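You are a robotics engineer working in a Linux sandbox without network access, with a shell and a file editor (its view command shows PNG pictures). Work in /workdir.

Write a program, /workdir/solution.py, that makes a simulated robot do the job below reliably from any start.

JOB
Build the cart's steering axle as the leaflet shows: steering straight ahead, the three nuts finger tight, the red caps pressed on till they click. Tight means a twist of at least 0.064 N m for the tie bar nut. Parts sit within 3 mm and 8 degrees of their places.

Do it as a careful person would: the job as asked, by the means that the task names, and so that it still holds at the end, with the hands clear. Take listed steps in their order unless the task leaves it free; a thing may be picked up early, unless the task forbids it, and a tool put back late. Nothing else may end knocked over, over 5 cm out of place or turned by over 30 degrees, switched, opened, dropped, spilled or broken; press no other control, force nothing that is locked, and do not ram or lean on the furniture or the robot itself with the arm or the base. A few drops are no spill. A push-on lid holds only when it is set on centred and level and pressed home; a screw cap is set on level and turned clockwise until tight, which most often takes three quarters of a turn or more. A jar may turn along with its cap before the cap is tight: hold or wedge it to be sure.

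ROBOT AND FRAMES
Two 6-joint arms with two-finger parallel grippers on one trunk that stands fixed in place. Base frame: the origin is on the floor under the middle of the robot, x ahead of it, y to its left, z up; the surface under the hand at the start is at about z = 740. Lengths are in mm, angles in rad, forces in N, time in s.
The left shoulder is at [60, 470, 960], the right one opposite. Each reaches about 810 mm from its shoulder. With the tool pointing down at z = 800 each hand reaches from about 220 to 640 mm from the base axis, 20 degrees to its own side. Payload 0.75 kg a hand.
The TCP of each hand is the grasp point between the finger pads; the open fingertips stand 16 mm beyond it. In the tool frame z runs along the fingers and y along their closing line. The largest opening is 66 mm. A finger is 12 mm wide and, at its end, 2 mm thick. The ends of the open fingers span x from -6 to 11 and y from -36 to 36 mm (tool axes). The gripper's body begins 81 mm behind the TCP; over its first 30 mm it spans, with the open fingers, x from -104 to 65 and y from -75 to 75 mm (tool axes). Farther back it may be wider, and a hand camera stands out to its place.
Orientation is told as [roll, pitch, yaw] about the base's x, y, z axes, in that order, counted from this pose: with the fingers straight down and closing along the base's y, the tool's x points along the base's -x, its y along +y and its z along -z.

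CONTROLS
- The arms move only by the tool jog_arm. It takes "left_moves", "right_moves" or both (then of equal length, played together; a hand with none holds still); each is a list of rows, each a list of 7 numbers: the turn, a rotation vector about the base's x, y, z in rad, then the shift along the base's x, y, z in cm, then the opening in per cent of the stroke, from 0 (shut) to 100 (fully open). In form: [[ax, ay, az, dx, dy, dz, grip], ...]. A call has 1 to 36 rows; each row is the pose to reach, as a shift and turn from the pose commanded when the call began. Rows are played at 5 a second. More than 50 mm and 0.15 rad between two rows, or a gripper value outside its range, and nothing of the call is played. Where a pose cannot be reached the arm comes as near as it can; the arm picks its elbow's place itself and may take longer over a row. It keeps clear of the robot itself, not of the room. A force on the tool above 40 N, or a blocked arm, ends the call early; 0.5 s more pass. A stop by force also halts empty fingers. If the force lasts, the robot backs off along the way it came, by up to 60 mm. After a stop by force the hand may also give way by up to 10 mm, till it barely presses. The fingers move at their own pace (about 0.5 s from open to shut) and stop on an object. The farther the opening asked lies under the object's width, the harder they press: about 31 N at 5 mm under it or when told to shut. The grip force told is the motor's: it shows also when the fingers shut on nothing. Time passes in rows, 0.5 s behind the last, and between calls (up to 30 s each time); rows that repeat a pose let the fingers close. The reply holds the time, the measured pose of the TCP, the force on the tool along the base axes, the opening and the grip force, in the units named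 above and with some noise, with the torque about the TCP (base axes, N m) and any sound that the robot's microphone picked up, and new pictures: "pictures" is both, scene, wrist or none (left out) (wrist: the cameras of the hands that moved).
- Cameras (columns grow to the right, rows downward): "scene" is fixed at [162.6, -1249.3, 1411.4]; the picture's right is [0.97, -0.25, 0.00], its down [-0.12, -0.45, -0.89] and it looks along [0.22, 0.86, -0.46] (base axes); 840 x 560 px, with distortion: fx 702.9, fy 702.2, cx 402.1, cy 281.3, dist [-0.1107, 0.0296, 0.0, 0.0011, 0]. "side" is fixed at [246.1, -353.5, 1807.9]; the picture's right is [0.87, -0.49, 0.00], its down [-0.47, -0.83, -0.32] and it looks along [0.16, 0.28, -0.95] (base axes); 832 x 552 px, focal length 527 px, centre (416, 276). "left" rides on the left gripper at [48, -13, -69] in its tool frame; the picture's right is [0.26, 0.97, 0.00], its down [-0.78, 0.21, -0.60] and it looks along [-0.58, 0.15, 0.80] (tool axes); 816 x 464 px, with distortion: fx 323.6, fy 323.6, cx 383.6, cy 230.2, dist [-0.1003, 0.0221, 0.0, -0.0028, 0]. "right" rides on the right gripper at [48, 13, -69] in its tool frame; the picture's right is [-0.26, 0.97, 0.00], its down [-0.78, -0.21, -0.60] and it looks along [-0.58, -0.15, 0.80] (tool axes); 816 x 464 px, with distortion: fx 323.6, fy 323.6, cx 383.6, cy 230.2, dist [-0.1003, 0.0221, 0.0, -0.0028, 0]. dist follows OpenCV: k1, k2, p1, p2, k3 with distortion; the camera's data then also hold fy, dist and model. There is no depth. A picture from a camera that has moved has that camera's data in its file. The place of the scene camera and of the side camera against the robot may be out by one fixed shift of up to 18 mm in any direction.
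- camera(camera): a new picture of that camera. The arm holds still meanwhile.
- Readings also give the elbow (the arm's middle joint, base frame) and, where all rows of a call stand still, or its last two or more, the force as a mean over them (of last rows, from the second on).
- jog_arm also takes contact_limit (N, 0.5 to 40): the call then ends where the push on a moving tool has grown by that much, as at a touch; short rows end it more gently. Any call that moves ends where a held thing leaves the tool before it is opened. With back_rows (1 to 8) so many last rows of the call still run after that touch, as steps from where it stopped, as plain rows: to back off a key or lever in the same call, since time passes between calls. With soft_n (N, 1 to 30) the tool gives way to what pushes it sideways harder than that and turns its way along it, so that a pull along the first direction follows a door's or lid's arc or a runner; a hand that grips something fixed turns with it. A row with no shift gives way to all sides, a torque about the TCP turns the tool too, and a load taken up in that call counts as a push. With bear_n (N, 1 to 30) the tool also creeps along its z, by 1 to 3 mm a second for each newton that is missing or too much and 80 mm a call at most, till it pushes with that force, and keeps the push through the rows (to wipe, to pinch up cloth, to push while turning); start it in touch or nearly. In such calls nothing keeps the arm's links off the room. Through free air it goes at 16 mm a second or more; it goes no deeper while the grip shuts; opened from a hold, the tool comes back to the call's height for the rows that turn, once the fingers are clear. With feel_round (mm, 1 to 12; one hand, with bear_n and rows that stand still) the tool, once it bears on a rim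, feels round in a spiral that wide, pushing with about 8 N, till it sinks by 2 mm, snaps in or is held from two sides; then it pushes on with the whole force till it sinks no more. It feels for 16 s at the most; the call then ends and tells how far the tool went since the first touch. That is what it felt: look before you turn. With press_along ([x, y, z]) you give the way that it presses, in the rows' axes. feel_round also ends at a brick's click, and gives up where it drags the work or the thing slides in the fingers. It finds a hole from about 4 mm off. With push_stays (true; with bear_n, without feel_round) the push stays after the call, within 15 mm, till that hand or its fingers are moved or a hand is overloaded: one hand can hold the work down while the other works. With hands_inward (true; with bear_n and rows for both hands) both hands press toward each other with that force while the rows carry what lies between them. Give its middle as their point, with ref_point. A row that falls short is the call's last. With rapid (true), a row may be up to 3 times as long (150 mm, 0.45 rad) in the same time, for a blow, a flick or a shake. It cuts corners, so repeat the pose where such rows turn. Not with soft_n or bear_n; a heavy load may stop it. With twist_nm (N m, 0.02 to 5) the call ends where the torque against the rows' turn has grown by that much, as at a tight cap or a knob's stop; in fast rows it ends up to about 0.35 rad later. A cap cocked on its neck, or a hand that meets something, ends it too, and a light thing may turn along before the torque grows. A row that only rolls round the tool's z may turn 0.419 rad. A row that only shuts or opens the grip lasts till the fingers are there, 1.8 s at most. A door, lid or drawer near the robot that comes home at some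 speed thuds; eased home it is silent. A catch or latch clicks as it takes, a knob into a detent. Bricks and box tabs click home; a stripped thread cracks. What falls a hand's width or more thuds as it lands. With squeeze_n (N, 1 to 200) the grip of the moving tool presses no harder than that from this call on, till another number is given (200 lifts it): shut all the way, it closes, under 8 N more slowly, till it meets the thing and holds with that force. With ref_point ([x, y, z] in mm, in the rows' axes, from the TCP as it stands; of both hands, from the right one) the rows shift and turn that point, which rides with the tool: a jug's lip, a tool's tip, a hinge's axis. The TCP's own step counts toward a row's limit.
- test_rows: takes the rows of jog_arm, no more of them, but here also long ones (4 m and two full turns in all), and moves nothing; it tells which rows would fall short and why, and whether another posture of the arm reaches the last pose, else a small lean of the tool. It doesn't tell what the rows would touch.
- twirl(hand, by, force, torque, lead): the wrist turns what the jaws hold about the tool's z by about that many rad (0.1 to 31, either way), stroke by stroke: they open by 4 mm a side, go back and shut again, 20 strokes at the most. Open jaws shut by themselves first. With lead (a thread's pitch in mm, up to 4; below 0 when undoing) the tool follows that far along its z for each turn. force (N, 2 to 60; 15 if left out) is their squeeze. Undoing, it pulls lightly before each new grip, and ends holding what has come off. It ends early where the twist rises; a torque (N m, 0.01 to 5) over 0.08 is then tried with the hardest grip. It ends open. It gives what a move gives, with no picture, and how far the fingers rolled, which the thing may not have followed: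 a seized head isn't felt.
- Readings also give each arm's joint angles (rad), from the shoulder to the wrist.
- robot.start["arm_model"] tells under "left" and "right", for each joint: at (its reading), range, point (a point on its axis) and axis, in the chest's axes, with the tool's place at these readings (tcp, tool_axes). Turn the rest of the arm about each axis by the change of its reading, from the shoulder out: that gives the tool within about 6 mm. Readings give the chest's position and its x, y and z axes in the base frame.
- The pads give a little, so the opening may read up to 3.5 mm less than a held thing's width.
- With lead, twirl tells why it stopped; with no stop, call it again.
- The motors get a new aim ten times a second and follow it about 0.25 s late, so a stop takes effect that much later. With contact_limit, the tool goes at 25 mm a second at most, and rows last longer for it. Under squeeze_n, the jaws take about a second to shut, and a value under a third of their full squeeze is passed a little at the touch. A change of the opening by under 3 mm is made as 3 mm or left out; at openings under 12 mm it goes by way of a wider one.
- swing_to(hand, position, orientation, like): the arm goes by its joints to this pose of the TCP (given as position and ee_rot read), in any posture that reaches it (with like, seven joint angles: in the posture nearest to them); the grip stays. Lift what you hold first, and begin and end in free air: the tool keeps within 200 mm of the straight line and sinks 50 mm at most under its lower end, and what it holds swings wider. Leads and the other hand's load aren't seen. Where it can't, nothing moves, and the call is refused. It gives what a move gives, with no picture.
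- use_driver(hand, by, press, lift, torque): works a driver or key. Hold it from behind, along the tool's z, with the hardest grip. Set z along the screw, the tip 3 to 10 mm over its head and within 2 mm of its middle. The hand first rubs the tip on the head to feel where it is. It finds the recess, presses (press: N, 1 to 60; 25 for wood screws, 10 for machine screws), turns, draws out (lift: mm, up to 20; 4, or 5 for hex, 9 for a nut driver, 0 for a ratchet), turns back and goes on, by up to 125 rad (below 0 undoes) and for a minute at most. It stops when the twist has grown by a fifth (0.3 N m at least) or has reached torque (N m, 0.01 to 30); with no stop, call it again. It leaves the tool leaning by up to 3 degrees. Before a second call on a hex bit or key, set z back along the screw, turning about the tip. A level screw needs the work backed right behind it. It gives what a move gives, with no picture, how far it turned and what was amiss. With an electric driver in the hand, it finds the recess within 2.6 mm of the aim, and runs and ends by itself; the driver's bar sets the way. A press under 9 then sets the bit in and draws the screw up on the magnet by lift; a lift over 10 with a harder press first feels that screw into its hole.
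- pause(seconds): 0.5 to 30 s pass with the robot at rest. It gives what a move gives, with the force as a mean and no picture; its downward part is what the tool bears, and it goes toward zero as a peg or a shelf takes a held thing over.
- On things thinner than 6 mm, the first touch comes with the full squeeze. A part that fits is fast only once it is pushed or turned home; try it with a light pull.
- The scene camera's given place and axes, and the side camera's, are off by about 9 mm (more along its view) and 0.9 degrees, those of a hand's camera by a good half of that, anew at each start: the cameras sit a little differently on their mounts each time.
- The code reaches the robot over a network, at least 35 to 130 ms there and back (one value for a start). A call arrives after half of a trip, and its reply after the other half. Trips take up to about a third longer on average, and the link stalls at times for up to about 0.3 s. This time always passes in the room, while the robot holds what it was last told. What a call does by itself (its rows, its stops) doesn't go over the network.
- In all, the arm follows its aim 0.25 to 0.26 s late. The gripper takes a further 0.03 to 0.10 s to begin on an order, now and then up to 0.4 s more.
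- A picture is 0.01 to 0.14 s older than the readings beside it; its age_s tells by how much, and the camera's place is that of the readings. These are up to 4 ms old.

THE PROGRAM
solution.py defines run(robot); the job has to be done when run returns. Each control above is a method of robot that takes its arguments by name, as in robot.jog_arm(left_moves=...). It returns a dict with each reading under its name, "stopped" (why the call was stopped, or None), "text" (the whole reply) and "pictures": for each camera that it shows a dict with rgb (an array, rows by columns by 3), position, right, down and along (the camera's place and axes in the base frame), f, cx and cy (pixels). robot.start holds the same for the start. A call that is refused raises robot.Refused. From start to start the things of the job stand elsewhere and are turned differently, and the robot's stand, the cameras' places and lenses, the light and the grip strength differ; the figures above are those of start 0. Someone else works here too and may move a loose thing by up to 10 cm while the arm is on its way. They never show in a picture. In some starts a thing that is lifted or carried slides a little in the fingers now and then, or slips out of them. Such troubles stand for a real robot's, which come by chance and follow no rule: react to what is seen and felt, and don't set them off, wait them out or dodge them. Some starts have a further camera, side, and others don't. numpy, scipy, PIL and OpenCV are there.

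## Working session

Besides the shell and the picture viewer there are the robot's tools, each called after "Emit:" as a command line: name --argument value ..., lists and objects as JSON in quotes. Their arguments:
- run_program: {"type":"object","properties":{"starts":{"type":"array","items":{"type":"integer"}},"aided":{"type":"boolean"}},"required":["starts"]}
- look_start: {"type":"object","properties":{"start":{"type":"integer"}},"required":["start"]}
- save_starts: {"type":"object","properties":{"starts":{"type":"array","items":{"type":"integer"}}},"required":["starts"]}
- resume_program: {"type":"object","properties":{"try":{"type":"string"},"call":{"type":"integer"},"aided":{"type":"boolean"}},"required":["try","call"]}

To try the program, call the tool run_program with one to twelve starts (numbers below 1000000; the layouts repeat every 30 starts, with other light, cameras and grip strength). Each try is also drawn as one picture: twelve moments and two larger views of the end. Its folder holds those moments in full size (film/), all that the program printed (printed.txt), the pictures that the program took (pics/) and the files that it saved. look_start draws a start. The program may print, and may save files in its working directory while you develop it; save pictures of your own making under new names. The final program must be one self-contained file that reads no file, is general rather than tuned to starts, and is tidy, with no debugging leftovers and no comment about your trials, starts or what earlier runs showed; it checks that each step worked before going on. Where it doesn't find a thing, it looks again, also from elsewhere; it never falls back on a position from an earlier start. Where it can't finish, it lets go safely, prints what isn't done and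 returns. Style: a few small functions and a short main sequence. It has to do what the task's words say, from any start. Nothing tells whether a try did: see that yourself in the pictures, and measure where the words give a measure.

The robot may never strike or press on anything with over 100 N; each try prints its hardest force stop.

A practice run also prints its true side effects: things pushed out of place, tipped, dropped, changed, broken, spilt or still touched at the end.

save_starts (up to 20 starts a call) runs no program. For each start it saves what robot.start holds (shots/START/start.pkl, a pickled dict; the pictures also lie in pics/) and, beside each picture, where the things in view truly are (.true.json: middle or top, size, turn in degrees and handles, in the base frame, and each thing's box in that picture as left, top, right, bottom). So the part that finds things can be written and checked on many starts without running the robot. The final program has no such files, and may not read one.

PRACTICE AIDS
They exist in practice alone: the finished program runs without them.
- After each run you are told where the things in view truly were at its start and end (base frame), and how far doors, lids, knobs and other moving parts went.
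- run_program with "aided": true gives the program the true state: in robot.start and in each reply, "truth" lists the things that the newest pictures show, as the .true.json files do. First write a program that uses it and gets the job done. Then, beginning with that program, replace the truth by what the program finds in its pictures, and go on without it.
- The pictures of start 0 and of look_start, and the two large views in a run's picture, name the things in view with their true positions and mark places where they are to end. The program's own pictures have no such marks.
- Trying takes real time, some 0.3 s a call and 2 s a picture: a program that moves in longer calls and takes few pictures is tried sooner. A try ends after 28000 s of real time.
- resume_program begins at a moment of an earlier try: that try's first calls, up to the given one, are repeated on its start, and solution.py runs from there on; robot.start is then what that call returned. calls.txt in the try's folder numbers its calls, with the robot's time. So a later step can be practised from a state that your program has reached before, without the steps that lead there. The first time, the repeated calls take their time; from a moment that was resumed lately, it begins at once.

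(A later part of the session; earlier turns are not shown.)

```bash
cd /workdir && cat src/c_view.py src/d_arm.py src/e_calibration.py
```

```text
# ---------------------------------------------------------------- pictures

class View:
    """A hand camera's picture, with the camera's pose and the fingers that stand in it."""

    def __init__(self, picture, q, opening, mount):
        self.rgb, self.q, self.opening, self.mount = picture['rgb'], q, opening, mount
        self.camera, self.tool, self.fingers, self.gain = None, None, [], None
        self.focal = np.array([picture['f'], picture.get('fy', picture['f'])])
        self.centre = np.array([picture['cx'], picture['cy']]) - 0.5
        self.dist = np.array(picture.get('dist', np.zeros(5)), float)
        self.smooth = cv2.GaussianBlur(self.rgb, (0, 0), 0.9)

    @property
    def eye(self):
        return self.camera[:3, 3]

    def flat(self, points, camera=None):
        """Undistorted picture coordinates of points."""
        seen = carry(inverse(self.camera if camera is None else camera), points)
        return seen[..., :2] / np.maximum(seen[..., 2:], 1.0)

    def distort(self, flat):
        k1, k2, p1, p2, k3 = self.dist
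        x, y = flat[..., 0], flat[..., 1]
        r = np.minimum(x * x + y * y, 3.5)
        gain = 1 + r * (k1 + r * (k2 + r * k3))
        bent = np.stack([x * gain + 2 * p1 * x * y + p2 * (r + 2 * x * x),
                         y * gain + 2 * p2 * x * y + p1 * (r + 2 * y * y)], -1)
        return bent * self.focal + self.centre

    def pixels(self, points):
        return self.distort(self.flat(points))

    def inside(self, pixels, margin=2):
        return ((pixels >= margin) & (pixels <= np.array(self.rgb.shape[1::-1]) - 1 - margin)).all(-1)

    def shows(self, points, scene):
        """Which of these points lie well within the picture, with nothing far in front of them."""
        far = cast(self.eye, unit(points - self.eye), scene + self.fingers)[0]
        return self.inside(self.pixels(points), 5) & (norm(self.flat(points), axis=1) < 1.6) & (far > norm(points - self.eye, axis=1) - 24)

    def aims_near(self, place):
        return angle_between(place - self.eye, self.tool[:3, :3] @ (-0.25, 0, 0.96)) < 0.45

    def rays(self, flat):
        return unit(np.c_[flat, np.ones(len(flat))] @ self.camera[:3, :3].T)

    def linear(self):
        return (8000 * cv2.GaussianBlur((self.rgb * self.balance() / 200) ** 1.6, (0, 0), 0.7)).clip(0, 65535).astype('u2')

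    def glitter(self):
        """How much the brightness changes in all directions round each pixel, as on polished metal but not along a shadow."""
        return np.sqrt(cv2.cornerMinEigenVal(np.log(self.smooth[..., 1] + np.float32(12)), 7).clip(0))

    def signal(self, colour, pixels):
        """At a grid of pixels, a value that falls at the outline of things of this colour."""
        return SIGNALS[colour][0](*self.sample(self.linear, pixels).transpose(2, 0, 1) / 8000)

    def colours(self, pixels):
        """The balanced red, green and blue at a grid of pixels."""
        return (self.sample(self.smooth, pixels) * self.balance()).transpose(2, 0, 1)

    def share(self, points, *colours):
        """The share of a grid of points that show one of these colours."""
        channels = self.colours(self.pixels(points))
        return np.any([TESTS[colour](*channels) > 0 for colour in colours], 0).mean()

    def balance(self):
        """The gains that give the wood its usual colour."""
        if self.gain is None:
            flat = np.mgrid[-1.2:1.3:0.06, -0.7:0.7:0.05].reshape(2, -1).T
            flat = flat[self.inside(self.distort(flat))]
            met = cast(self.eye, self.rays(flat), [(JIG[:2], np.eye(4))] + self.fingers)[1]
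            wood = 'board' if (met == 'board').sum() > 60 else 'table'
            u, v = self.distort(flat[met == wood]).astype(int).T
            colours = self.rgb[v, u].astype('f4')
            lit = colours[colours[:, 1] >= np.median(colours[:, 1])] if len(colours) > 30 else [WOOD_COLOURS[wood]]
            self.gain = (WOOD_COLOURS[wood] / np.maximum(np.median(lit, 0), 20)).astype('f4')
        return self.gain

    def edges(self, solids, T, scene, reach):
        """Looks for a body's silhouette within so many pixels of where it is expected.

        Gives the visible silhouette points in the body's frame, their normals and the edges' places
        in undistorted coordinates, and whether an edge was found.
        """
        eye = carry(inverse(T), self.eye)
        outlines = [solid.outline(eye) for solid in solids]
        own, tangents = (np.vstack([outline[i] for outline in outlines]) for i in (0, 1))
        colours = np.repeat([solid.colour for solid in solids], [len(outline[0]) for outline in outlines])
        points, pixel = carry(T, own), 1 / self.focal[0]
        flat = self.flat(points)
        along = unit(self.flat(carry(T, own + 0.1 * tangents)) - flat)
        normals = np.c_[-along[:, 1], along[:, 0]]
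        keep = self.inside(self.distort(flat), 4) & np.isin(colours, [*SIGNALS, *GLOSSY]) & (norm(flat, axis=1) < 1.8)
        own, points, flat, along, normals, colours = (a[keep] for a in (own, points, flat, along, normals, colours))
        probes = np.vstack([flat + normals * pixel * d for d in (-0.3, 1.0, 3.0)])
        far, met = (a.reshape(3, -1) for a in cast(self.eye, self.rays(probes), scene + self.fingers))
        distance = norm(points - self.eye, axis=1)
        keep = (far[0] > distance - np.where(np.isin(colours, GLOSSY), 1.7, 4)) & (met[0] == colours) & (far[1:] > distance - 12).all(0)
        colours = np.array([signal_for(colour, set(behind)) for colour, *behind in zip(colours, *met[1:])], 'U8')
        keep &= colours != ''
        own, flat, along, normals, colours = (a[keep] for a in (own, flat, along, normals, colours))
        steps = np.arange(-reach - 1.5, reach + 1.6, 0.5)
        offset, found = np.zeros(len(own)), np.zeros(len(own), bool)
        for colour in set(colours):
            rows = np.flatnonzero(colours == colour)
            line = flat[rows, None] + normals[rows, None] * steps[:, None] * pixel
            profile = np.mean([self.signal(colour, self.distort(line + along[rows, None] * d * pixel)) for d in (-1, 0, 1)], 0)
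            offset[rows], found[rows] = steepest_fall(profile, steps, reach)
        return own, normals, flat + normals * offset[:, None] * pixel, found

    @staticmethod
    def sample(image, pixels):
        u, v = pixels.astype('f4').transpose(2, 0, 1)
        return cv2.remap(image, u, v, cv2.INTER_LINEAR, borderMode=cv2.BORDER_REPLICATE)

    def misses(self, edges, T, camera=None):
        """How many pixels the found edges lie from the body's outline at this pose."""
        own, normals, places, found = edges
        return ((self.flat(carry(T, own), camera) - places) * normals).sum(1)[found] * self.focal[0]


def signal_for(colour, backgrounds):
    """The name of the signal that shows the outline of a colour against these backgrounds, if there is one."""
    return next((name for name in [colour] + ['any'] * (colour in GLOSSY) if name in SIGNALS and backgrounds <= SIGNALS[name][1]), '')


def steepest_fall(profiles, steps, reach):
    """Where each profile falls most steeply, with a liking for the middle, and whether that is an edge."""
    fall, at = profiles[:, :-4] - profiles[:, 4:], steps[2:-2]
    rows = np.arange(len(fall))
    peaks = (fall[:, 1:-1] >= fall[:, :-2]) & (fall[:, 1:-1] > fall[:, 2:])
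    best = 1 + (fall[:, 1:-1] * peaks / (1 + (at[1:-1] / reach) ** 2)).argmax(1)
    a, b, c = (fall[rows, best + i] for i in (-1, 0, 1))
    fine = np.clip(0.5 * (a - c) / np.minimum(a - 2 * b + c, -1e-6), -1, 1)
    return at[best] + 0.5 * fine, peaks[rows, best - 1] & (b > 1)


def solve(misses, start, mean, spread, scale, rounds=3):
    """Robust least squares on pixel misses, with a Gaussian prior. Gives the values and their covariance."""
    values, steps = np.array(start, float), np.diag(np.minimum(spread, 1.0) * 0.01)
    base = misses(values)
    slope = np.array([(misses(values + step) - base) / step.sum() for step in steps]).reshape(len(values), -1).T
    for _ in range(rounds):
        miss = base + slope @ (values - start)
        weight = 1 / (1 + (miss / scale) ** 2) ** 2 / max(scale, 1.0) ** 2 / 2
        covariance = np.linalg.inv(slope.T @ (slope * weight[:, None]) + np.diag(spread ** -2.0))
        values = values - covariance @ (slope.T @ (weight * miss) + (values - mean) / spread ** 2)
    return values, covariance

# ---------------------------------------------------------------- the arms

UPPER_ARM, FOREARM, HAND = 305.94, 300.0, 200.0
LOWEST = np.array([-2.9, -1.2, 0.45, -1.9, 0.35, -2.9])
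HIGHEST = np.array([2.9, 1.39, 2.7, 1.9, 2.1, 2.9])
FRICTION = np.array([1.5, 12.0, 5.5, 2.0, 2.5, 1.5]) / 1000
SAG = np.array([0, 12.0, 5.0, 0, 5.0, 0]) / 1000
STROKE, EMPTY = 66.0, 0.8


def forward(q):
    """The tool's pose from the shoulder at one set of joint angles, or at many."""
    waist, lift, bend, twist, pitch, roll = q.T[..., None]
    upper = turn(Z * waist) @ turn(Y * lift)
    forearm = upper @ turn(Y * bend)
    tool = forearm @ turn(Z * twist) @ turn(Y * pitch) @ turn(Z * roll)
    return pose(upper[..., 2] * UPPER_ARM + forearm[..., 2] * FOREARM + tool[..., 2] * HAND, tool)


def backward(T):
    """The joint angles for one tool pose from the shoulder, or for many."""
    x, y, z = np.moveaxis(T[..., :3, 3] - HAND * T[..., :3, 2], -1, 0)
    waist = np.arctan2(y, x)
    bend = np.arccos(np.clip((x * x + y * y + z * z - UPPER_ARM ** 2 - FOREARM ** 2) / (2 * UPPER_ARM * FOREARM), -1, 0.93))
    lift = np.arctan2(np.hypot(x, y), z) - np.arctan2(FOREARM * np.sin(bend), UPPER_ARM + FOREARM * np.cos(bend))
    forearm = Rotation.from_euler('ZY', np.stack([waist, lift + bend], -1).reshape(-1, 2)).as_matrix()
    M = np.swapaxes(forearm, -1, -2).reshape(T[..., :3, :3].shape) @ T[..., :3, :3]
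    return np.stack([waist, lift, bend, np.arctan2(M[..., 1, 2], M[..., 0, 2]), np.arccos(np.clip(M[..., 2, 2], -1, 1)),
                     np.arctan2(M[..., 2, 1], -M[..., 2, 0])], -1)


def gap(T, goal):
    """The shift and the turn from a pose to a goal."""
    return np.r_[goal[:3, 3] - T[:3, 3], turn_of(goal[:3, :3] @ T[:3, :3].T)]


def hand_points(width):
    """Points on the outside of a hand that is this far open, in the tool's frame."""
    return np.vstack([BODY_SKIN] + [(FINGER_SKIN + Y * width / 2) * (1, side, 1) for side in FINGERS])


def clears_deck(q):
    """Whether the hand keeps off the deck on which the arms stand."""
    points = carry(forward(q), hand_points(50))
    return ((points[..., 0] > 125) | (points[..., 2] > -104)).all(-1)


class Arm:
    """An arm with its camera. Its errors are the shoulder's place and the offsets of joints, fingers and camera."""

    def __init__(self, robot, hand):
        self.robot, self.hand, self.side = robot, hand, 1 if hand == 'left' else -1
        self.mounted = np.add(robot.start['chest position'], robot.start['arm_model'][hand]['point'][1])
        self.errors = self.nominal = np.r_[self.mounted - (430, 0, 752), np.zeros(15)]
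        self.width, self.slack, self.lead, self.parked = STROKE, np.zeros(6), -SAG, False
        self.load, self.held, self.clicked, self.aims, self.shunned, self.centres = None, None, False, [], [], [0.0]
        self.read(robot.start)
        self.mount = self.look().mount
        self.anchor()

    def read(self, reply):
        self.reply, self.opening = reply, reply[self.hand + '_opening']
        self.clicked |= any(sound in str(reply.get('heard')) for sound in ('snap', 'click'))
        rotation = Rotation.from_euler('xyz', reply[self.hand + '_ee_rot']).as_matrix() @ DOWN
        self.told = pose(reply[self.hand + '_position'], rotation)
        self.q = backward(shifted(self.told, -self.mounted))

    def anchor(self):
        """Commands the pose in which the arm stands as a whole, so that the rows that follow count from it exactly."""
        self.command = self.q + self.lead + FRICTION * self.slack
        T = shifted(forward(self.command), self.mounted)
        orientation = Rotation.from_matrix(T[:3, :3] @ DOWN).as_euler('xyz')
        with contextlib.suppress(self.robot.Refused):
            self.read(self.robot.swing_to(hand=self.hand, position=T[:3, 3].tolist(), orientation=orientation.tolist(),
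                                          like=self.reply[self.hand + '_joint angles']))

    @property
    def shoulder(self):
        return self.errors[:3]

    @property
    def push(self):
        """The upward force on the tool."""
        return self.reply[self.hand + '_force'][2]

    @property
    def touches(self):
        return abs(self.push) > 4.5

    @property
    def carried(self):
        return self.tool() @ self.held

    def holds(self, width):
        return width - 4 < self.opening < width + 3

    def tool(self, q=None, errors=None):
        """The tool's true pose."""
        errors = self.errors if errors is None else errors
        return shifted(forward((self.q if q is None else q) + errors[3:9]), errors[:3]) @ pose(errors[9:12])

    def joints(self, T):
        """The readings at which the tool truly has this pose."""
        return backward(pose(-self.shoulder) @ T @ pose(-self.errors[9:12])) - self.errors[3:9]

    def reaches(self, T):
        q = self.joints(T)
        return ((q > LOWEST) & (q < HIGHEST)).all(-1) & clears_deck(q)

    def dislike(self, tools):
        """How much these poses resemble those of attempts that have failed."""
        return sum(np.exp(-norm((tools - T)[:, :2, 3] / 30, axis=1) ** 2 - norm((tools - T)[:, :3, :3] / 0.45, axis=(1, 2)) ** 2)
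                   for T in self.shunned)

    def slope(self, held):
        """How a held frame shifts and turns with each joint."""
        now = self.tool() @ held
        return np.array([gap(now, self.tool(self.q + step) @ held) for step in np.eye(6) * 1e-4]).T * 1e4

    def camera(self, view, errors=None):
        errors = self.errors if errors is None else errors
        return self.tool(view.q, errors) @ view.mount @ nudge(errors[12:])

    def place_view(self, view):
        view.camera, view.tool = self.camera(view), self.tool(view.q)
        view.fingers = [(FINGERS[side], view.tool @ pose(Y * side * view.opening / 2)) for side in FINGERS]

    def hand_points(self, width=None):
        """Points on the outside of the hand and of what it holds, in the tool's frame."""
        points = hand_points(self.width if width is None else width)
        return points if self.load is None else np.vstack([points, carry(self.held, self.load.kind.skin)])

    def look(self):
        """The picture of the last reply, or else a new one."""
        if self.hand not in self.reply['pictures']:
            self.play([self.command], pictures='wrist')
        picture = self.reply['pictures'][self.hand]
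        axes = Rotation.from_matrix(np.array([picture['right'], picture['down'], picture['along']]).T).as_matrix()
        view = View(picture, self.q, self.opening, inverse(self.told) @ pose(picture['position'], axes))
        self.place_view(view)
        return view

    def play(self, commands, **options):
        """Plays joint commands as rows."""
        start = forward(self.command)
        return self.send([gap(start, forward(command)) for command in commands], commands[-1], **options)

    def roll(self, by, shift=0 * Z, step=0.4, **options):
        """Rolls the hand round its own axis, while it creeps by a shift."""
        start, shares = forward(self.command), np.linspace(0, 1, int(max(abs(by) / step, norm(shift) / 1.8)) + 2)[1:]
        end, self.slack[5] = shifted(start @ pose(rotation=turn(Z * by)), shift), np.sign(by)
        return self.send(np.outer(shares, np.r_[shift, by * start[:3, 2]]), backward(end), **options)

    def send(self, steps, command, **options):
        """Plays shifts and turns that end at a joint command. Tells whether nothing stopped them."""
        rows = [[*step[3:], *step[:3] / 10, 100 * self.width / STROKE] for step in steps]
        self.read(self.robot.jog_arm(**{self.hand + '_moves': np.array(rows).tolist()}, **options))
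        self.command, self.parked = command, False
        whole = not self.reply['stopped'] and not any('out of reach' in key for key in self.reply)
        if not whole:
            self.anchor()
        return whole

    def follow(self, path, picture=False, touch=False):
        """Moves through joint readings. The commands lead by the friction, and by the sag as it was last seen in free air."""
        commands, last = [self.command], self.q
        for q in path:
            self.slack, last = np.clip(self.slack + (q - last) / 0.001, -1, 1), q
            command = q + self.lead + FRICTION * self.slack
            poses = forward(np.linspace(commands[-1], command, 7))
            steps = 6 * np.array([gap(a, b) for a, b in zip(poses, poses[1:])])
            count = int(max(norm(steps[:, :3], axis=1).max() / 45, norm(steps[:, 3:], axis=1).max() / 0.135)) + 1
            commands += list(np.linspace(commands[-1], command, count + 1)[1:])
        commands = commands[1:]
        while len(commands) > 22:
            if not self.play(commands[:22]):
                return False
            commands = commands[22:]
        whole = self.play(commands + commands[-1:], **({'pictures': 'wrist'} if picture else {}))
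        if not touch and not self.touches:
            self.lead = self.command - self.q - FRICTION * self.slack
        return whole

    def line(self, start, goal, step):
        """Joint readings along a straight line."""
        way = gap(start, goal)
        shares = np.linspace(0, 1, int(max(norm(way[:3]) / step, norm(way[3:]) / 0.1)) + 2)[1:]
        return [self.joints(pose(start[:3, 3] + way[:3] * s, turn(way[3:] * s) @ start[:3, :3])) for s in shares]

    def slide(self, goal, step=10.0, **options):
        return self.follow(self.line(self.tool(), goal, step), **options)

    def trim(self, goal, held=np.eye(4), tolerance=0.6, tries=3):
        """Brings a held frame over its goal by small moves, mostly of the wrist, which has little friction."""
        weights, costs = np.diag([10, 10, 2, 60, 60, 200.0]), np.diag([40, 400, 400, 40, 40, 40.0])
        for _ in range(tries):
            miss = gap(self.tool() @ held, goal)
            if norm(miss[:2]) < tolerance and abs(miss[2]) < 1.5 and abs(miss[5]) < tolerance / 60 or self.push > 4.5 and miss[2] < 0:
                break
            slope = weights @ self.slope(held)
            step = np.linalg.solve(slope.T @ slope + costs ** 2, slope.T @ weights @ miss)
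            self.follow([self.q + 0.85 * step])

    def bear(self, force):
        """Bears straight down on what the hand touches."""
        self.play([self.command] * 12, bear_n=force, press_along=[0, 0, -1])

    def rise(self, height, **options):
        return self.slide(shifted(self.tool(), Z * height), **options)

    def grip(self, width, **options):
        self.width = float(np.clip(width, 0, STROKE))
        self.play([self.command] * 4, **options)

# ---------------------------------------------------------------- finding the jig and the arms' errors

ERROR_SPREAD = np.array([30, 30, 10] + [0.06] + [0.04] * 5 + [0.6] * 3 + [5] * 3 + [0.008] * 3)


def find_beam(view):
    """The pose at which the beam's dark shape lies in a picture."""
    cell, half = 3.0, 110
    ground = (np.mgrid[-half:half + 1, -half:half + 1] * cell).reshape(2, -1).T
    points = np.c_[ground, np.full(len(ground), 12.0)]
    pixels = view.pixels(points)
    seen = view.inside(pixels) & np.isinf(cast(view.eye, unit(points - view.eye), view.fingers)[0])
    dark = TESTS['black'](*view.colours(pixels.reshape(2 * half + 1, -1, 2))) > 0
    image, best = ((dark - 0.1) * seen.reshape(dark.shape)).astype('f4'), (0, np.eye(4))
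    for yaw in np.arange(-0.3, 0.31, 0.04):
        ahead, y = ((np.mgrid[-66:67, -70:71] * cell).transpose(1, 2, 0) @ turn(Z * yaw)[:2, :2]).transpose(2, 0, 1)
        x, y = abs(ahead), abs(y)
        tube, tabs = (x < 13) & (y < 165), (x > 15) & (x < 50) & (abs(y - 85) < 16)
        around = (x < 60) & (y < 195) & ((x > 25) | (y > 180)) & ((x > 54) | (abs(y - 85) > 26))
        bar = (abs(ahead - 152) < 25) & (y < 150)
        shape = (tube + 2.0 * tabs - around + 0.4 * bar).astype('f4')
        scores = cv2.filter2D(image, -1, shape, borderType=cv2.BORDER_CONSTANT) / shape.clip(0).sum()
        if scores.max() > best[0]:
            best = scores.max(), pose((*ground[scores.argmax()], 0), turn(Z * yaw))
    return best[1]


def fit_errors(arm, views, prior, reaches):
    """Fits the arm's errors to the edges of the jig and of its own fingers. Gives the share that fits in each view."""
    for reach in reaches:
        found = []
        for view in views:
            arm.place_view(view)
            scene = [(JIG, np.eye(4))]
            view_reach = reach if view is views[-1] or reach < 4 else 4
            found.append((view.edges(JIG, np.eye(4), scene, view_reach),
                          [view.edges(solids[:1], T, scene, 1.5 * view_reach) for solids, T in view.fingers]))

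        def misses(errors):
            parts = []
            for view, (jig, tips) in zip(views, found):
                camera, tool = arm.camera(view, errors), arm.tool(view.q, errors)
                parts.append(view.misses(jig, np.eye(4), camera))
                parts += [0.4 * view.misses(tip, tool @ pose(Y * side * view.opening / 2), camera) for side, tip in zip(FINGERS, tips)]
            return np.concatenate(parts)
        arm.errors = solve(misses, arm.errors, prior, ERROR_SPREAD, max(reach / 3, 0.6), 5)[0]
    for view in views:
        arm.place_view(view)
    return np.array([(abs(view.misses(jig, np.eye(4))) < 1.2).sum() / max(len(jig[0]), 50) for view, (jig, _) in zip(views, found)])
```

```bash
cd /workdir && cat src/f_finding.py
```

```text
# ---------------------------------------------------------------- finding the parts

class Part:
    def __init__(self, kind, T):
        self.kind, self.pose, self.seat, self.fast = kind, T, None, False

    @property
    def middle(self):
        return carry(self.pose, self.kind.middle)

    @property
    def tilt(self):
        return angle_between(self.pose[:3, 2], Z)


def disc(radius):
    return cv2.getStructuringElement(cv2.MORPH_ELLIPSE, (2 * max(1, round(radius)) + 1,) * 2)


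class Relief:
    """The height of a scene over a grid."""
    CELL, CORNER, SHAPE = 1.5, np.array([-260.0, -760.0]), (500, 1014)

    def __init__(self, scene, base=None):
        self.heights = np.full(self.SHAPE, TABLE_TOP, 'f4') if base is None else base.heights.copy()
        self.grown = {0: self.heights}
        for solids, T in scene:
            for solid in solids:
                cells = self.cells(carry(T, solid.corners))
                region = tuple(slice(low, high + 1) for low, high in zip(cells.min(1), cells.max(1)))
                ground = np.mgrid[region].reshape(2, -1).T * self.CELL + self.CORNER
                eye = np.r_[ground.mean(0), 1e5]
                rays = unit(np.c_[ground, np.zeros(len(ground))] - eye)
                tops = eye[2] + rays[:, 2] * cast(eye, rays, [([solid], T)])[0]
                self.heights[region] = np.maximum(self.heights[region], tops.reshape(self.heights[region].shape))

    def cells(self, points):
        cells = ((points[..., :2] - self.CORNER) / self.CELL).round().astype(int)
        return np.moveaxis(cells.clip(0, np.array(self.SHAPE) - 1), -1, 0)

    def under(self, points, margin=0):
        """The greatest height within a margin of each point."""
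        if margin not in self.grown:
            self.grown[margin] = cv2.dilate(self.heights, disc(margin / self.CELL))
        return self.grown[margin][tuple(self.cells(points))]

    def clearance(self, points, margin=0):
        return (points[..., 2] - self.under(points, margin)).min(-1)


JIG_RELIEF = Relief([(JIG[1:], np.eye(4))])
SCREEN = np.mgrid[-1.5:1.6:0.024, -0.8:0.8:0.024].transpose(1, 2, 0)


class Patch:
    """The piece of a picture round a place, as evidence for colours: 1 for, -1 against, 0 if explained or hidden."""
    SIZE = 101

    def __init__(self, view, middle, radius, scene):
        self.eye, self.distance, self.scale = view.eye, norm(middle - view.eye), (self.SIZE - 1) / 2 / radius
        self.axes = righting(view.eye - middle)
        grid = (np.mgrid[:self.SIZE, :self.SIZE].reshape(2, -1).T - self.SIZE // 2) / self.scale
        points = middle + grid @ self.axes[:2]
        far, met = cast(view.eye, unit(points - view.eye), scene + view.fingers)
        self.far, self.met = (a.reshape(self.SIZE, -1) for a in (far, met))
        pixels = view.pixels(points).reshape(self.SIZE, -1, 2)
        self.inside = view.inside(pixels) & (norm(view.flat(points), axis=1) < 1.8).reshape(self.SIZE, -1)
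        self.stretch = norm(points - view.eye, axis=1).reshape(self.SIZE, -1) / self.distance
        self.channels, self.images, self.wood = view.colours(pixels), {}, np.isin(self.met, list(WOOD_COLOURS))
        around = self.channels[:, self.wood & self.inside & (self.channels[0] > 50)]
        self.hue = np.median(around / around[0], 1) if around.shape[1] > 1000 else None

    def judged(self, colour):
        """The channels as a colour's test needs them: evened for glare and shade on the wood round about, which it may resemble."""
        if self.hue is None or colour not in WOOD_HUES:
            return self.channels
        channels = self.channels * (WOOD_HUES[colour] / self.hue).clip(0.8, 1.35)[:, None, None]
        mirrored = (colour in ('white', 'rim')) & ndimage.binary_erosion(self.wood, iterations=3)
        return channels * np.where(mirrored, (90 / channels[0].clip(20)).clip(1), 1)

    def evidence(self, colour):
        if colour not in self.images:
            image = TESTS[colour](*self.judged(colour)).clip(-1, 1)
            alike = np.isin(self.met, [colour, 'paper', 'hand', 'mirror', ''] + LOOKALIKES.get(colour, []))
            image = np.where(cv2.dilate(alike.astype('u1'), disc(1.5 * self.scale)), image.clip(None, 0), image)
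            closed = cv2.morphologyEx((image > 0).astype('u1'), cv2.MORPH_CLOSE, disc(self.scale * (6 if colour == 'brass' else 1)))
            image = np.where(ndimage.binary_fill_holes(closed), image.clip(0.7), image)
            self.images[colour] = cv2.GaussianBlur(image.astype('f4'), (0, 0), 0.8)
        return self.images[colour]

    def project(self, points):
        """The cells that points fall on, and whether they can be seen."""
        local = (points - self.eye) @ self.axes.T
        cells = (local[..., :2] * (self.distance * self.scale / (-local[..., 2:]).clip(1)) + self.SIZE / 2).astype(int)
        within = ((cells >= 0) & (cells < self.SIZE)).all(-1)
        cells = tuple(np.moveaxis(cells.clip(0, self.SIZE - 1), -1, 0))
        return cells, within & self.inside[cells] & (self.far[cells] > self.stretch[cells] * -local[..., 2] - 8)

    def vote(self, colour, points, areas):
        """The evidence over the area that each set of surface patches covers, and that area."""
        cells, seen = self.project(points)
        covered = (areas @ self.axes[2]).clip(0)
        if colour in ('white', 'rim'):
            covered *= (unit(areas)[..., 2] * 2 + (0.7 if colour == 'white' else -0.3)).clip(0, 1)
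        return (self.evidence(colour)[cells] * seen * covered).sum(-1), (covered * np.where(seen, 1, 0.3)).sum(-1)


def agreement(kind, poses, patches):
    """For each pose, the area over which the pictures agree with a part's colours less that where they do not, and its area."""
    total = np.zeros((2, len(poses)))
    for colour, points, areas in kind.marks:
        points, areas = carry(poses, points), areas @ np.swapaxes(poses[:, :3, :3], 1, 2)
        total += np.sum([patch.vote(colour, points, areas) for patch in patches], 0)
    return total


def posed(kind, middles, rotations):
    return pose(middles - rotations @ kind.middle, rotations)


def rested(kind, poses, relief):
    return shifted(poses, -relief.clearance(carry(poses, kind.skin))[..., None] * Z)


def search(kind, guess, spread, tilts, patches, relief):
    """The pose near a guessed middle, at rest with about one of these tilts, that agrees best with the pictures."""
    random, count = np.random.default_rng(0), 500 if kind.turns > 1 else 2500
    first, last = random.uniform(-np.pi, np.pi, (2, count)) * (0.07 if kind is LEAFLET else 1)
    rotations = Rotation.from_euler('ZYZ', np.c_[first, random.choice(tilts, count), last]).as_matrix()
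    poses = rested(kind, posed(kind, guess + random.normal(0, spread / 2, (count, 3)), rotations), relief)
    shift, angle, free = spread / 3, 0.35, Z if len(tilts) == 1 else 1
    for _ in range(9):
        overlap, area = agreement(kind, poses, patches)
        afloat = abs(relief.clearance(carry(poses, kind.skin)))
        best = poses[np.argsort(0.025 * afloat.clip(0, 8) * area.mean() - overlap)[:20]]
        shift, angle, children = shift * 0.7, angle * 0.72, best[(random.random(200) ** 2 * 20).astype(int)]
        middles = carry(children, [kind.middle])[:, 0] + random.normal(0, shift, (200, 3)) * (1, 1, 0.5)
        children = posed(kind, middles, turn(random.normal(0, angle, (200, 3)) * free) @ children[:, :3, :3])
        floating = 0 if len(tilts) == 1 else 80
        poses = np.concatenate([best, children[:floating], rested(kind, children[floating:], relief)])
    return best[0]


def fit_edges(bodies, views, scene, spread, reaches):
    """Fits the values that place some bodies to their edges. Gives the values and the share of the edges that fits."""
    values = np.zeros(len(spread))
    for reach in reaches:
        placed = bodies(values)
        edges = [(view, rank, view.edges(*body, scene + placed, reach)) for view in views for rank, body in enumerate(placed)]

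        def misses(values):
            placed = bodies(values)
            return np.concatenate([view.misses(found, placed[rank][1]) for view, rank, found in edges])
        values = solve(misses, values, 0, np.maximum(spread, 1e-4), max(reach / 3, 0.6), 5)[0]
    return values, np.exp(-misses(values) ** 2).sum() / max(sum(len(found[0]) for *_, found in edges), 12)


def refine(kind, T, views, scene, spread, reaches, frame=None):
    """Fits a part's pose, free by a spread of shifts and turns in a frame. Gives it and the share of its edges that fits."""
    frame = pose(carry(T, kind.middle)) if frame is None else frame
    own = inverse(frame) @ T
    change, share = fit_edges(lambda six: [(kind.solids, frame @ nudge(six) @ own)], views, scene, spread, reaches)
    return frame @ nudge(change) @ own, share


def flipped(kind, T):
    return T @ pose(Z * kind.height, turn(X * np.pi))


def hollowness(T, views):
    """How much darker the middle of a cap's lower face looks than its rim, in the views that show that face."""
    values = []
    for view in views:
        if unit(T[:3, 3] - view.eye) @ T[:3, 2] > 0.25:
            rings = np.array([np.c_[circle(0, 0, radius), np.zeros(32)] for radius in (4.5, 8.6)])
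            inner, outer = view.colours(view.pixels(carry(T, rings)))[0]
            values.append(1 - np.percentile(inner, 25) / max(np.median(outer), 1))
    return values


def shows_nylon(T, views):
    """Whether a nut's top face has a ring that is greener than the brass inside and outside of it."""
    offsets, best = np.mgrid[-1.5:1.6:0.3, -1.5:1.6:0.3, 0:1].reshape(3, -1, 1).transpose(1, 2, 0), 0
    rings = np.vstack([np.c_[circle(0, 0, radius, 24), np.full(24, NUT.height)] + offsets for radius in (2.9, 4.3, 5.6)])
    for view in views:
        if unit(view.eye - T[:3, 3]) @ T[:3, 2] > 0.45:
            colours = view.sample(view.rgb, view.pixels(carry(T, rings))) * view.balance() + 3
            inner, ring, outer = np.split(colours[..., 1] / colours[..., 0], 3)
            best = max(best, np.median(ring - np.maximum(inner, outer), 1).max())
    return best > 0.033


def right_way_round(kind, T, views):
    """Settles which end of a round part is which."""
    other = flipped(kind, T)
    if kind is CAP:
        votes = [value - 0.2 for value in hollowness(T, views)] + [0.2 - value for value in hollowness(other, views)]
        return T if sum(votes) >= 0 else other
    return other if kind.even and T[2, 2] < 0 else T


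def squared(kind, T):
    """The pose of a round part with its y axis level, of a nut on its side with a flat down, or of the tie bar with its ends as fitted."""
    spin = np.arctan2(T[2, 1], T[2, 0] + 1e-6) if kind.turns > 6 else np.pi * (kind is TIE_BAR and T[0, 0] < 0)
    if kind is NUT and abs(T[2, 2]) < 0.35:
        spin = np.arctan2(-T[2, 0], T[2, 1])
    return T @ pose(rotation=turn(Z * spin))


def propped(kind, T, relief):
    """Whether there is something that a part at this pose could lean on."""
    points = carry(T, kind.skin)
    return relief.under(points, 3).max() - relief.under(points).min() > 2 and kind is not TIE_BAR


def locate(kind, guess, spread, views, scene, relief):
    """A part's pose near a guessed middle, how well it agrees with the pictures (up to 1) and how much of them it explains."""
    patches, found = [Patch(view, guess, kind.radius + 1.5 * spread, scene) for view in views], []
    for tilts in kind.rests + [kind.slants]:
        level = len(tilts) == 1
        T = search(kind, guess, spread, tilts, patches, relief)
        spreads = [3, 3, 0.4, 0, 0, 0.3] if level else [3, 3, 1.5] + [3 / kind.radius] * 3
        T, share = refine(kind, T, views, scene, spreads, (5, 3, 2) if kind.turns > 1 else (12, 6, 3, 2))
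        overlap, area = agreement(kind, T[None], patches)[:, 0]
        merit = max(overlap, 0) * (share + 0.3) * (1.1 if level else 1)
        if kind is NUT and T[2, 2] > 0.7:
            merit *= 2 if shows_nylon(T, views) else 0.5
        if level or propped(kind, T, relief):
            found.append((T, max(overlap / max(area, 1), 2 * share - 1 if kind is WASHER else -1), merit))
        if found[0][1] < -0.3:
            break
    T, score, merit = max(found, key=lambda entry: entry[2])
    if kind is NUT:
        spot = carry(T, kind.middle) + np.mgrid[-4:5, -4:5, 0:1].T[0]
        score = min(score, 25 * np.mean([np.median(view.sample(view.glitter, view.pixels(spot))) for view in views]) - 0.6)
    return squared(kind, right_way_round(kind, T, views)), score, merit


def sightings(colour, height, views, scene):
    """The places, most telling first, where the pictures show a colour that the scene does not explain."""
    heat = np.zeros(np.array(Relief.SHAPE) // 4 + 1)
    flat = np.mgrid[-1.5:1.6:0.008, -0.8:0.8:0.008].transpose(1, 2, 0)
    for view in views:
        pixels = view.distort(flat)
        margins = TESTS[colour](*view.colours(pixels))
        if colour == 'brass':
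            margins *= view.sample(view.glitter, pixels) > 0.055
        shown = flat[(margins > 0.3) & view.inside(pixels)]
        rays = view.rays(shown)
        far, keep = cast(view.eye, rays, scene + view.fingers)[0], True
        for aside in circle(0, 0, 0.01, 4):
            keep &= np.isin(cast(view.eye, view.rays(shown + aside), scene + view.fingers)[1], ['board', 'table']) & (far < 480)
        points = view.eye + rays[keep] * (far[keep] + height / rays[keep, 2])[:, None]
        own = np.zeros_like(heat)
        np.add.at(own, tuple(JIG_RELIEF.cells(points) // 4), (far[keep] * 0.008) ** 2)
        heat += np.sqrt(ndimage.gaussian_filter(own, 4 if colour == 'black' else 1.2))
    peaks = np.argwhere((heat == ndimage.maximum_filter(heat, 5)) & (heat > 1))
    places = (peaks[np.argsort(-heat[tuple(peaks.T)])] * 4 + 1.5) * Relief.CELL + Relief.CORNER
    places = places[(places[:, 0] > TABLE_EDGE + 4) & (places[:, 0] < 330) & (abs(places[:, 1] + 40) < 600)]
    return np.c_[places, JIG_RELIEF.under(places) + height]


def best_views(views, place, scene, count):
    """The nearest views that show a place, from different sides."""
    around = place + 6 * Z + 10 * np.array([Z, X, -X, Y, -Y])
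    left, chosen = [view for view in views if view.shows(around, scene).sum() >= 4], []
    while left and len(chosen) < count:
        chosen.append(min(left, key=lambda view: norm(view.eye - place) + sum(
            300 * max(0, 0.5 - angle_between(view.eye - place, other.eye - place)) for other in chosen)))
        left.remove(chosen[-1])
    return chosen


class Bench:
    """The jig and the parts that have been found."""
    WANTED = [(TIE_BAR, 1), (YOKE, 1), (LEFT_KNUCKLE, 1), (RIGHT_KNUCKLE, 1), (DRAWBAR_PIN, 1), (CAP, 3), (SPACER, 3),
              (WASHER, 3), (COLLAR, 3), (NUT, 3)]

    def __init__(self, arms):
        self.arms, self.views, self.beam, self.lost = arms, [], Part(BEAM, np.eye(4)), np.zeros(3)
        self.parts, self.avoided, self.misfits = [Part(LEAFLET, pose((205, -80, 0)))], [], 0

    def of(self, kind):
        return [part for part in self.parts if part.kind is kind]

    @property
    def tied(self):
        return any(bar.seat for bar in self.of(TIE_BAR))

    def loose(self, kind):
        return [part for part in self.of(kind) if not part.seat]

    def occupant(self, kind, seat):
        return next((part for part in self.of(kind) if part.seat and norm(part.pose[:3, 3] - seat.pose[:3, 3]) < 20), None)

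    def nearest_arm(self, place):
        return min(self.arms, key=lambda arm: norm(place - arm.shoulder) + 25 * arm.parked)

    def strike_off(self, part):
        self.parts = [other for other in self.parts if other is not part]
        self.lost = part.middle * (1, 1, 0)

    def scene(self, *without):
        left_out = [*without] + [arm.load for arm in self.arms]
        return [(JIG, np.eye(4))] + [(part.kind.solids, part.pose) for part in self.parts if part not in left_out]

    def relief(self, *without):
        return Relief(self.scene(*without)[1:], JIG_RELIEF)

    def ground(self, *without):
        """The relief on which loose parts lie, under the axle as well as beside it."""
        return self.relief(*without, *[part for part in self.parts if part.seat])

    def covers(self, part, margin):
        """Whether the axle hangs over a part on the board, so that lifting the part would hook it."""
        axle = Relief([(other.kind.solids, other.pose) for other in self.parts if other.seat])
        return part.middle[2] < BEAM_TOP and axle.under(carry(part.pose, part.kind.skin), margin).max() > BEAM_TOP + 9

    def missing(self):
        return [kind for kind, count in self.WANTED if len(self.of(kind)) < count]

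    def swing(self, link, angle):
        """Notes a link's angle, and with that the places of what rides on it or is tied to it."""
        fitted = [part for part in self.parts if part.seat]
        for part in fitted:
            if part is link or (self.tied and link.kind in LINKS and part.kind in LINKS):
                play = 0 if part is link else 0.02
                part.pose = pose(part.pose[:3, 3], turn(Z * np.clip(yaw_of(part.pose), angle - play, angle + play)))
        for part in fitted:
            part.pose = pose(part.seat.pose[:3, 3], part.pose[:3, :3])

    @contextlib.contextmanager
    def swung(self, link, angle):
        """Supposes for a while that a link stands at an angle."""
        poses = [part.pose for part in self.parts]
        self.swing(link, angle)
        yield
        for part, T in zip(self.parts, poses):
            part.pose = T

    def likeliest_angle(self, view, link, sweep):
        """The angle of a link, within a sweep of the last known, at which the axle looks most like a picture."""
        moving = [part for part in self.parts
                  if part.seat and (link in (part, part.seat.host) or self.tied and part.kind not in (COLLAR, CAP))]
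        pixels = view.distort(SCREEN)
        shown, channels = view.inside(pixels), view.colours(pixels)
        rays = view.rays(SCREEN[shown])
        free = np.isinf(cast(view.eye, rays, view.fingers)[0])
        evidence = {colour: TESTS[colour](*channels)[shown][free].clip(-1, 1) for colour in ('black', 'brass', 'blue')}
        evidence |= dict.fromkeys([*WOODS, 'stand', 'white', 'red'], -evidence['black'])
        still = [(JIG, np.eye(4))] + [(part.kind.solids, part.pose) for part in self.parts if part not in moving]
        behind, ground = cast(view.eye, rays[free], still)

        def likeness(angle):
            with self.swung(link, angle):
                far, met = cast(view.eye, rays[free], [(part.kind.solids, part.pose) for part in moving])
            met = np.where(far < behind, met, ground)
            return sum(values[met == colour].sum() for colour, values in evidence.items()) - 40 * abs(angle - now)
        now, count = yaw_of(link.pose), round(sweep / 0.05)
        rough = max(now + 0.05 * np.arange(-count, count + 1), key=likeness)
        return max(rough + np.array([-0.017, 0, 0.017]), key=likeness)

    def track(self, view, host, sweep=0.15):
        """Measures how a host has swung, if it is a link. Gives the shift by which this view sees the whole axle displaced."""
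        if host.kind in LINKS:
            self.swing(host, self.likeliest_angle(view, host, sweep))
        angle = yaw_of(host.pose)

        def bodies(values):
            self.swing(host, angle + values[3])
            return [(part.kind.solids, shifted(part.pose, values[:3]))
                    for part in [self.beam] + self.parts if part.seat or part is self.beam]
        scene = [(JIG[:1], np.eye(4))] + [(part.kind.solids, part.pose) for part in self.parts if not part.seat]
        values, share = fit_edges(bodies, [view], scene, [1, 1, 0.5, 0.05], (10, 5, 3, 2) if host.kind in LINKS else (5, 3, 2))
        self.swing(host, angle + values[3])
        self.misfits = self.misfits + 1 if share < 0.2 else 0
        if self.misfits > 7:
            raise Stuck('the axle no longer stands as it was built')
        say('track', host.kind.name, round(share, 2), values[:3], round(np.degrees(angle + values[3]), 1))  # dev
        event('track', host.kind, shifted(host.pose, values[:3]), [view], self.parts, self.parts.index(host) if host in self.parts else -1)  # dev
        return values[:3]

    def sight(self, view, seat):
        """A seat's place as a view shows it: by the whole axle, and then by the seat's own stud if it has one."""
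        shift = self.track(view, seat.host)
        if seat.on_stud:
            scene = [([solid for solid in part.kind.solids if solid is not STUD], shifted(part.pose, shift * bool(part.seat)))
                     for part in self.parts]
            own, _ = fit_edges(lambda by: [([STUD], shifted(seat.host.pose, shift + by))], [view], [(JIG, pose(shift))] + scene,
                               [1.2, 1.2, 0.3], (7, 4, 2.5))
            say('stud', own, round(_, 2))  # dev
            event('stud', seat.host.kind, shifted(seat.host.pose, shift + own), [view], self.parts, self.parts.index(seat.host))  # dev
            shift = shift + own
        return seat.pose[:3, 3] + shift

    def identify(self, kinds, place, spread, views):
        """The part of one of these kinds that the views show best at a place, and how well they agree with it."""
        scene, relief = self.scene(), self.ground()
        views = best_views(views, place, scene, 3)
        if len(views) < 2:
            return None, -1
        T, score, _, kind = max(((*locate(kind, place, spread, views, scene, relief), kind) for kind in kinds), key=lambda entry: entry[2])
        say('identify', kind.name, place[:2].round(), carry(T, kind.middle).round(), round(score, 2), round(np.degrees(angle_between(T[:3, 2], Z))))  # dev
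        part = Part(kind, T)
        return part, -1 if part.middle[0] < TABLE_EDGE + 5 or Relief(scene[1:2]).under(part.middle, 24) > TABLE_TOP else score

    def admit(self, part):
        new = (part.kind in self.missing() and all(norm(part.middle - other.middle) > 10 for other in self.parts)
               and all(norm(part.middle - place) > 25 for place in self.avoided))
        self.parts += [part] * new
        return new

    def find(self, kind, views):
        """Looks in these views for the missing parts of a kind and admits those that are plain. Gives the doubtful ones, the best first."""
        doubtful, spread = [], 40 if kind.turns == 1 else 30 if kind is DRAWBAR_PIN else 12
        places = [(np.add(place, kind.middle), 6) for place in {TIE_BAR: BAR_RESTS[:1], WASHER: PEGS}.get(kind, [])]
        if kind in self.missing():
            places += [(place, spread) for place in sightings(kind.colour, 30 if kind is DRAWBAR_PIN else 5, views, self.scene())[:8]]
        for place, spread in places:
            if kind in self.missing():
                rivals = [rival for rival in self.missing() if rival is kind or (rival.colour == kind.colour and spread > 6)]
                part, score = self.identify(rivals, place, spread, views)
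                if score > 0.45:
                    self.admit(part)
                elif score > 0.1:
                    doubtful.append((score, part))
        return [part for _, part in sorted(doubtful, key=lambda entry: -entry[0])]

    def find_leaflet(self):
        guess, scene = LEAFLET.middle + (240, -30, 0), self.scene()[:1]
        views = [best_views(self.views, np.array([225.0, y, 10.0]), scene, 2) for y in (-300, -150, 0, 150, 250)]
        patches = [Patch(view, guess * (1, 1, 0) - 70 * X, 400, scene) for view in dict.fromkeys(sum(views, []))]
        self.of(LEAFLET)[0].pose = search(LEAFLET, guess, 130, [0], patches, Relief([]))
```

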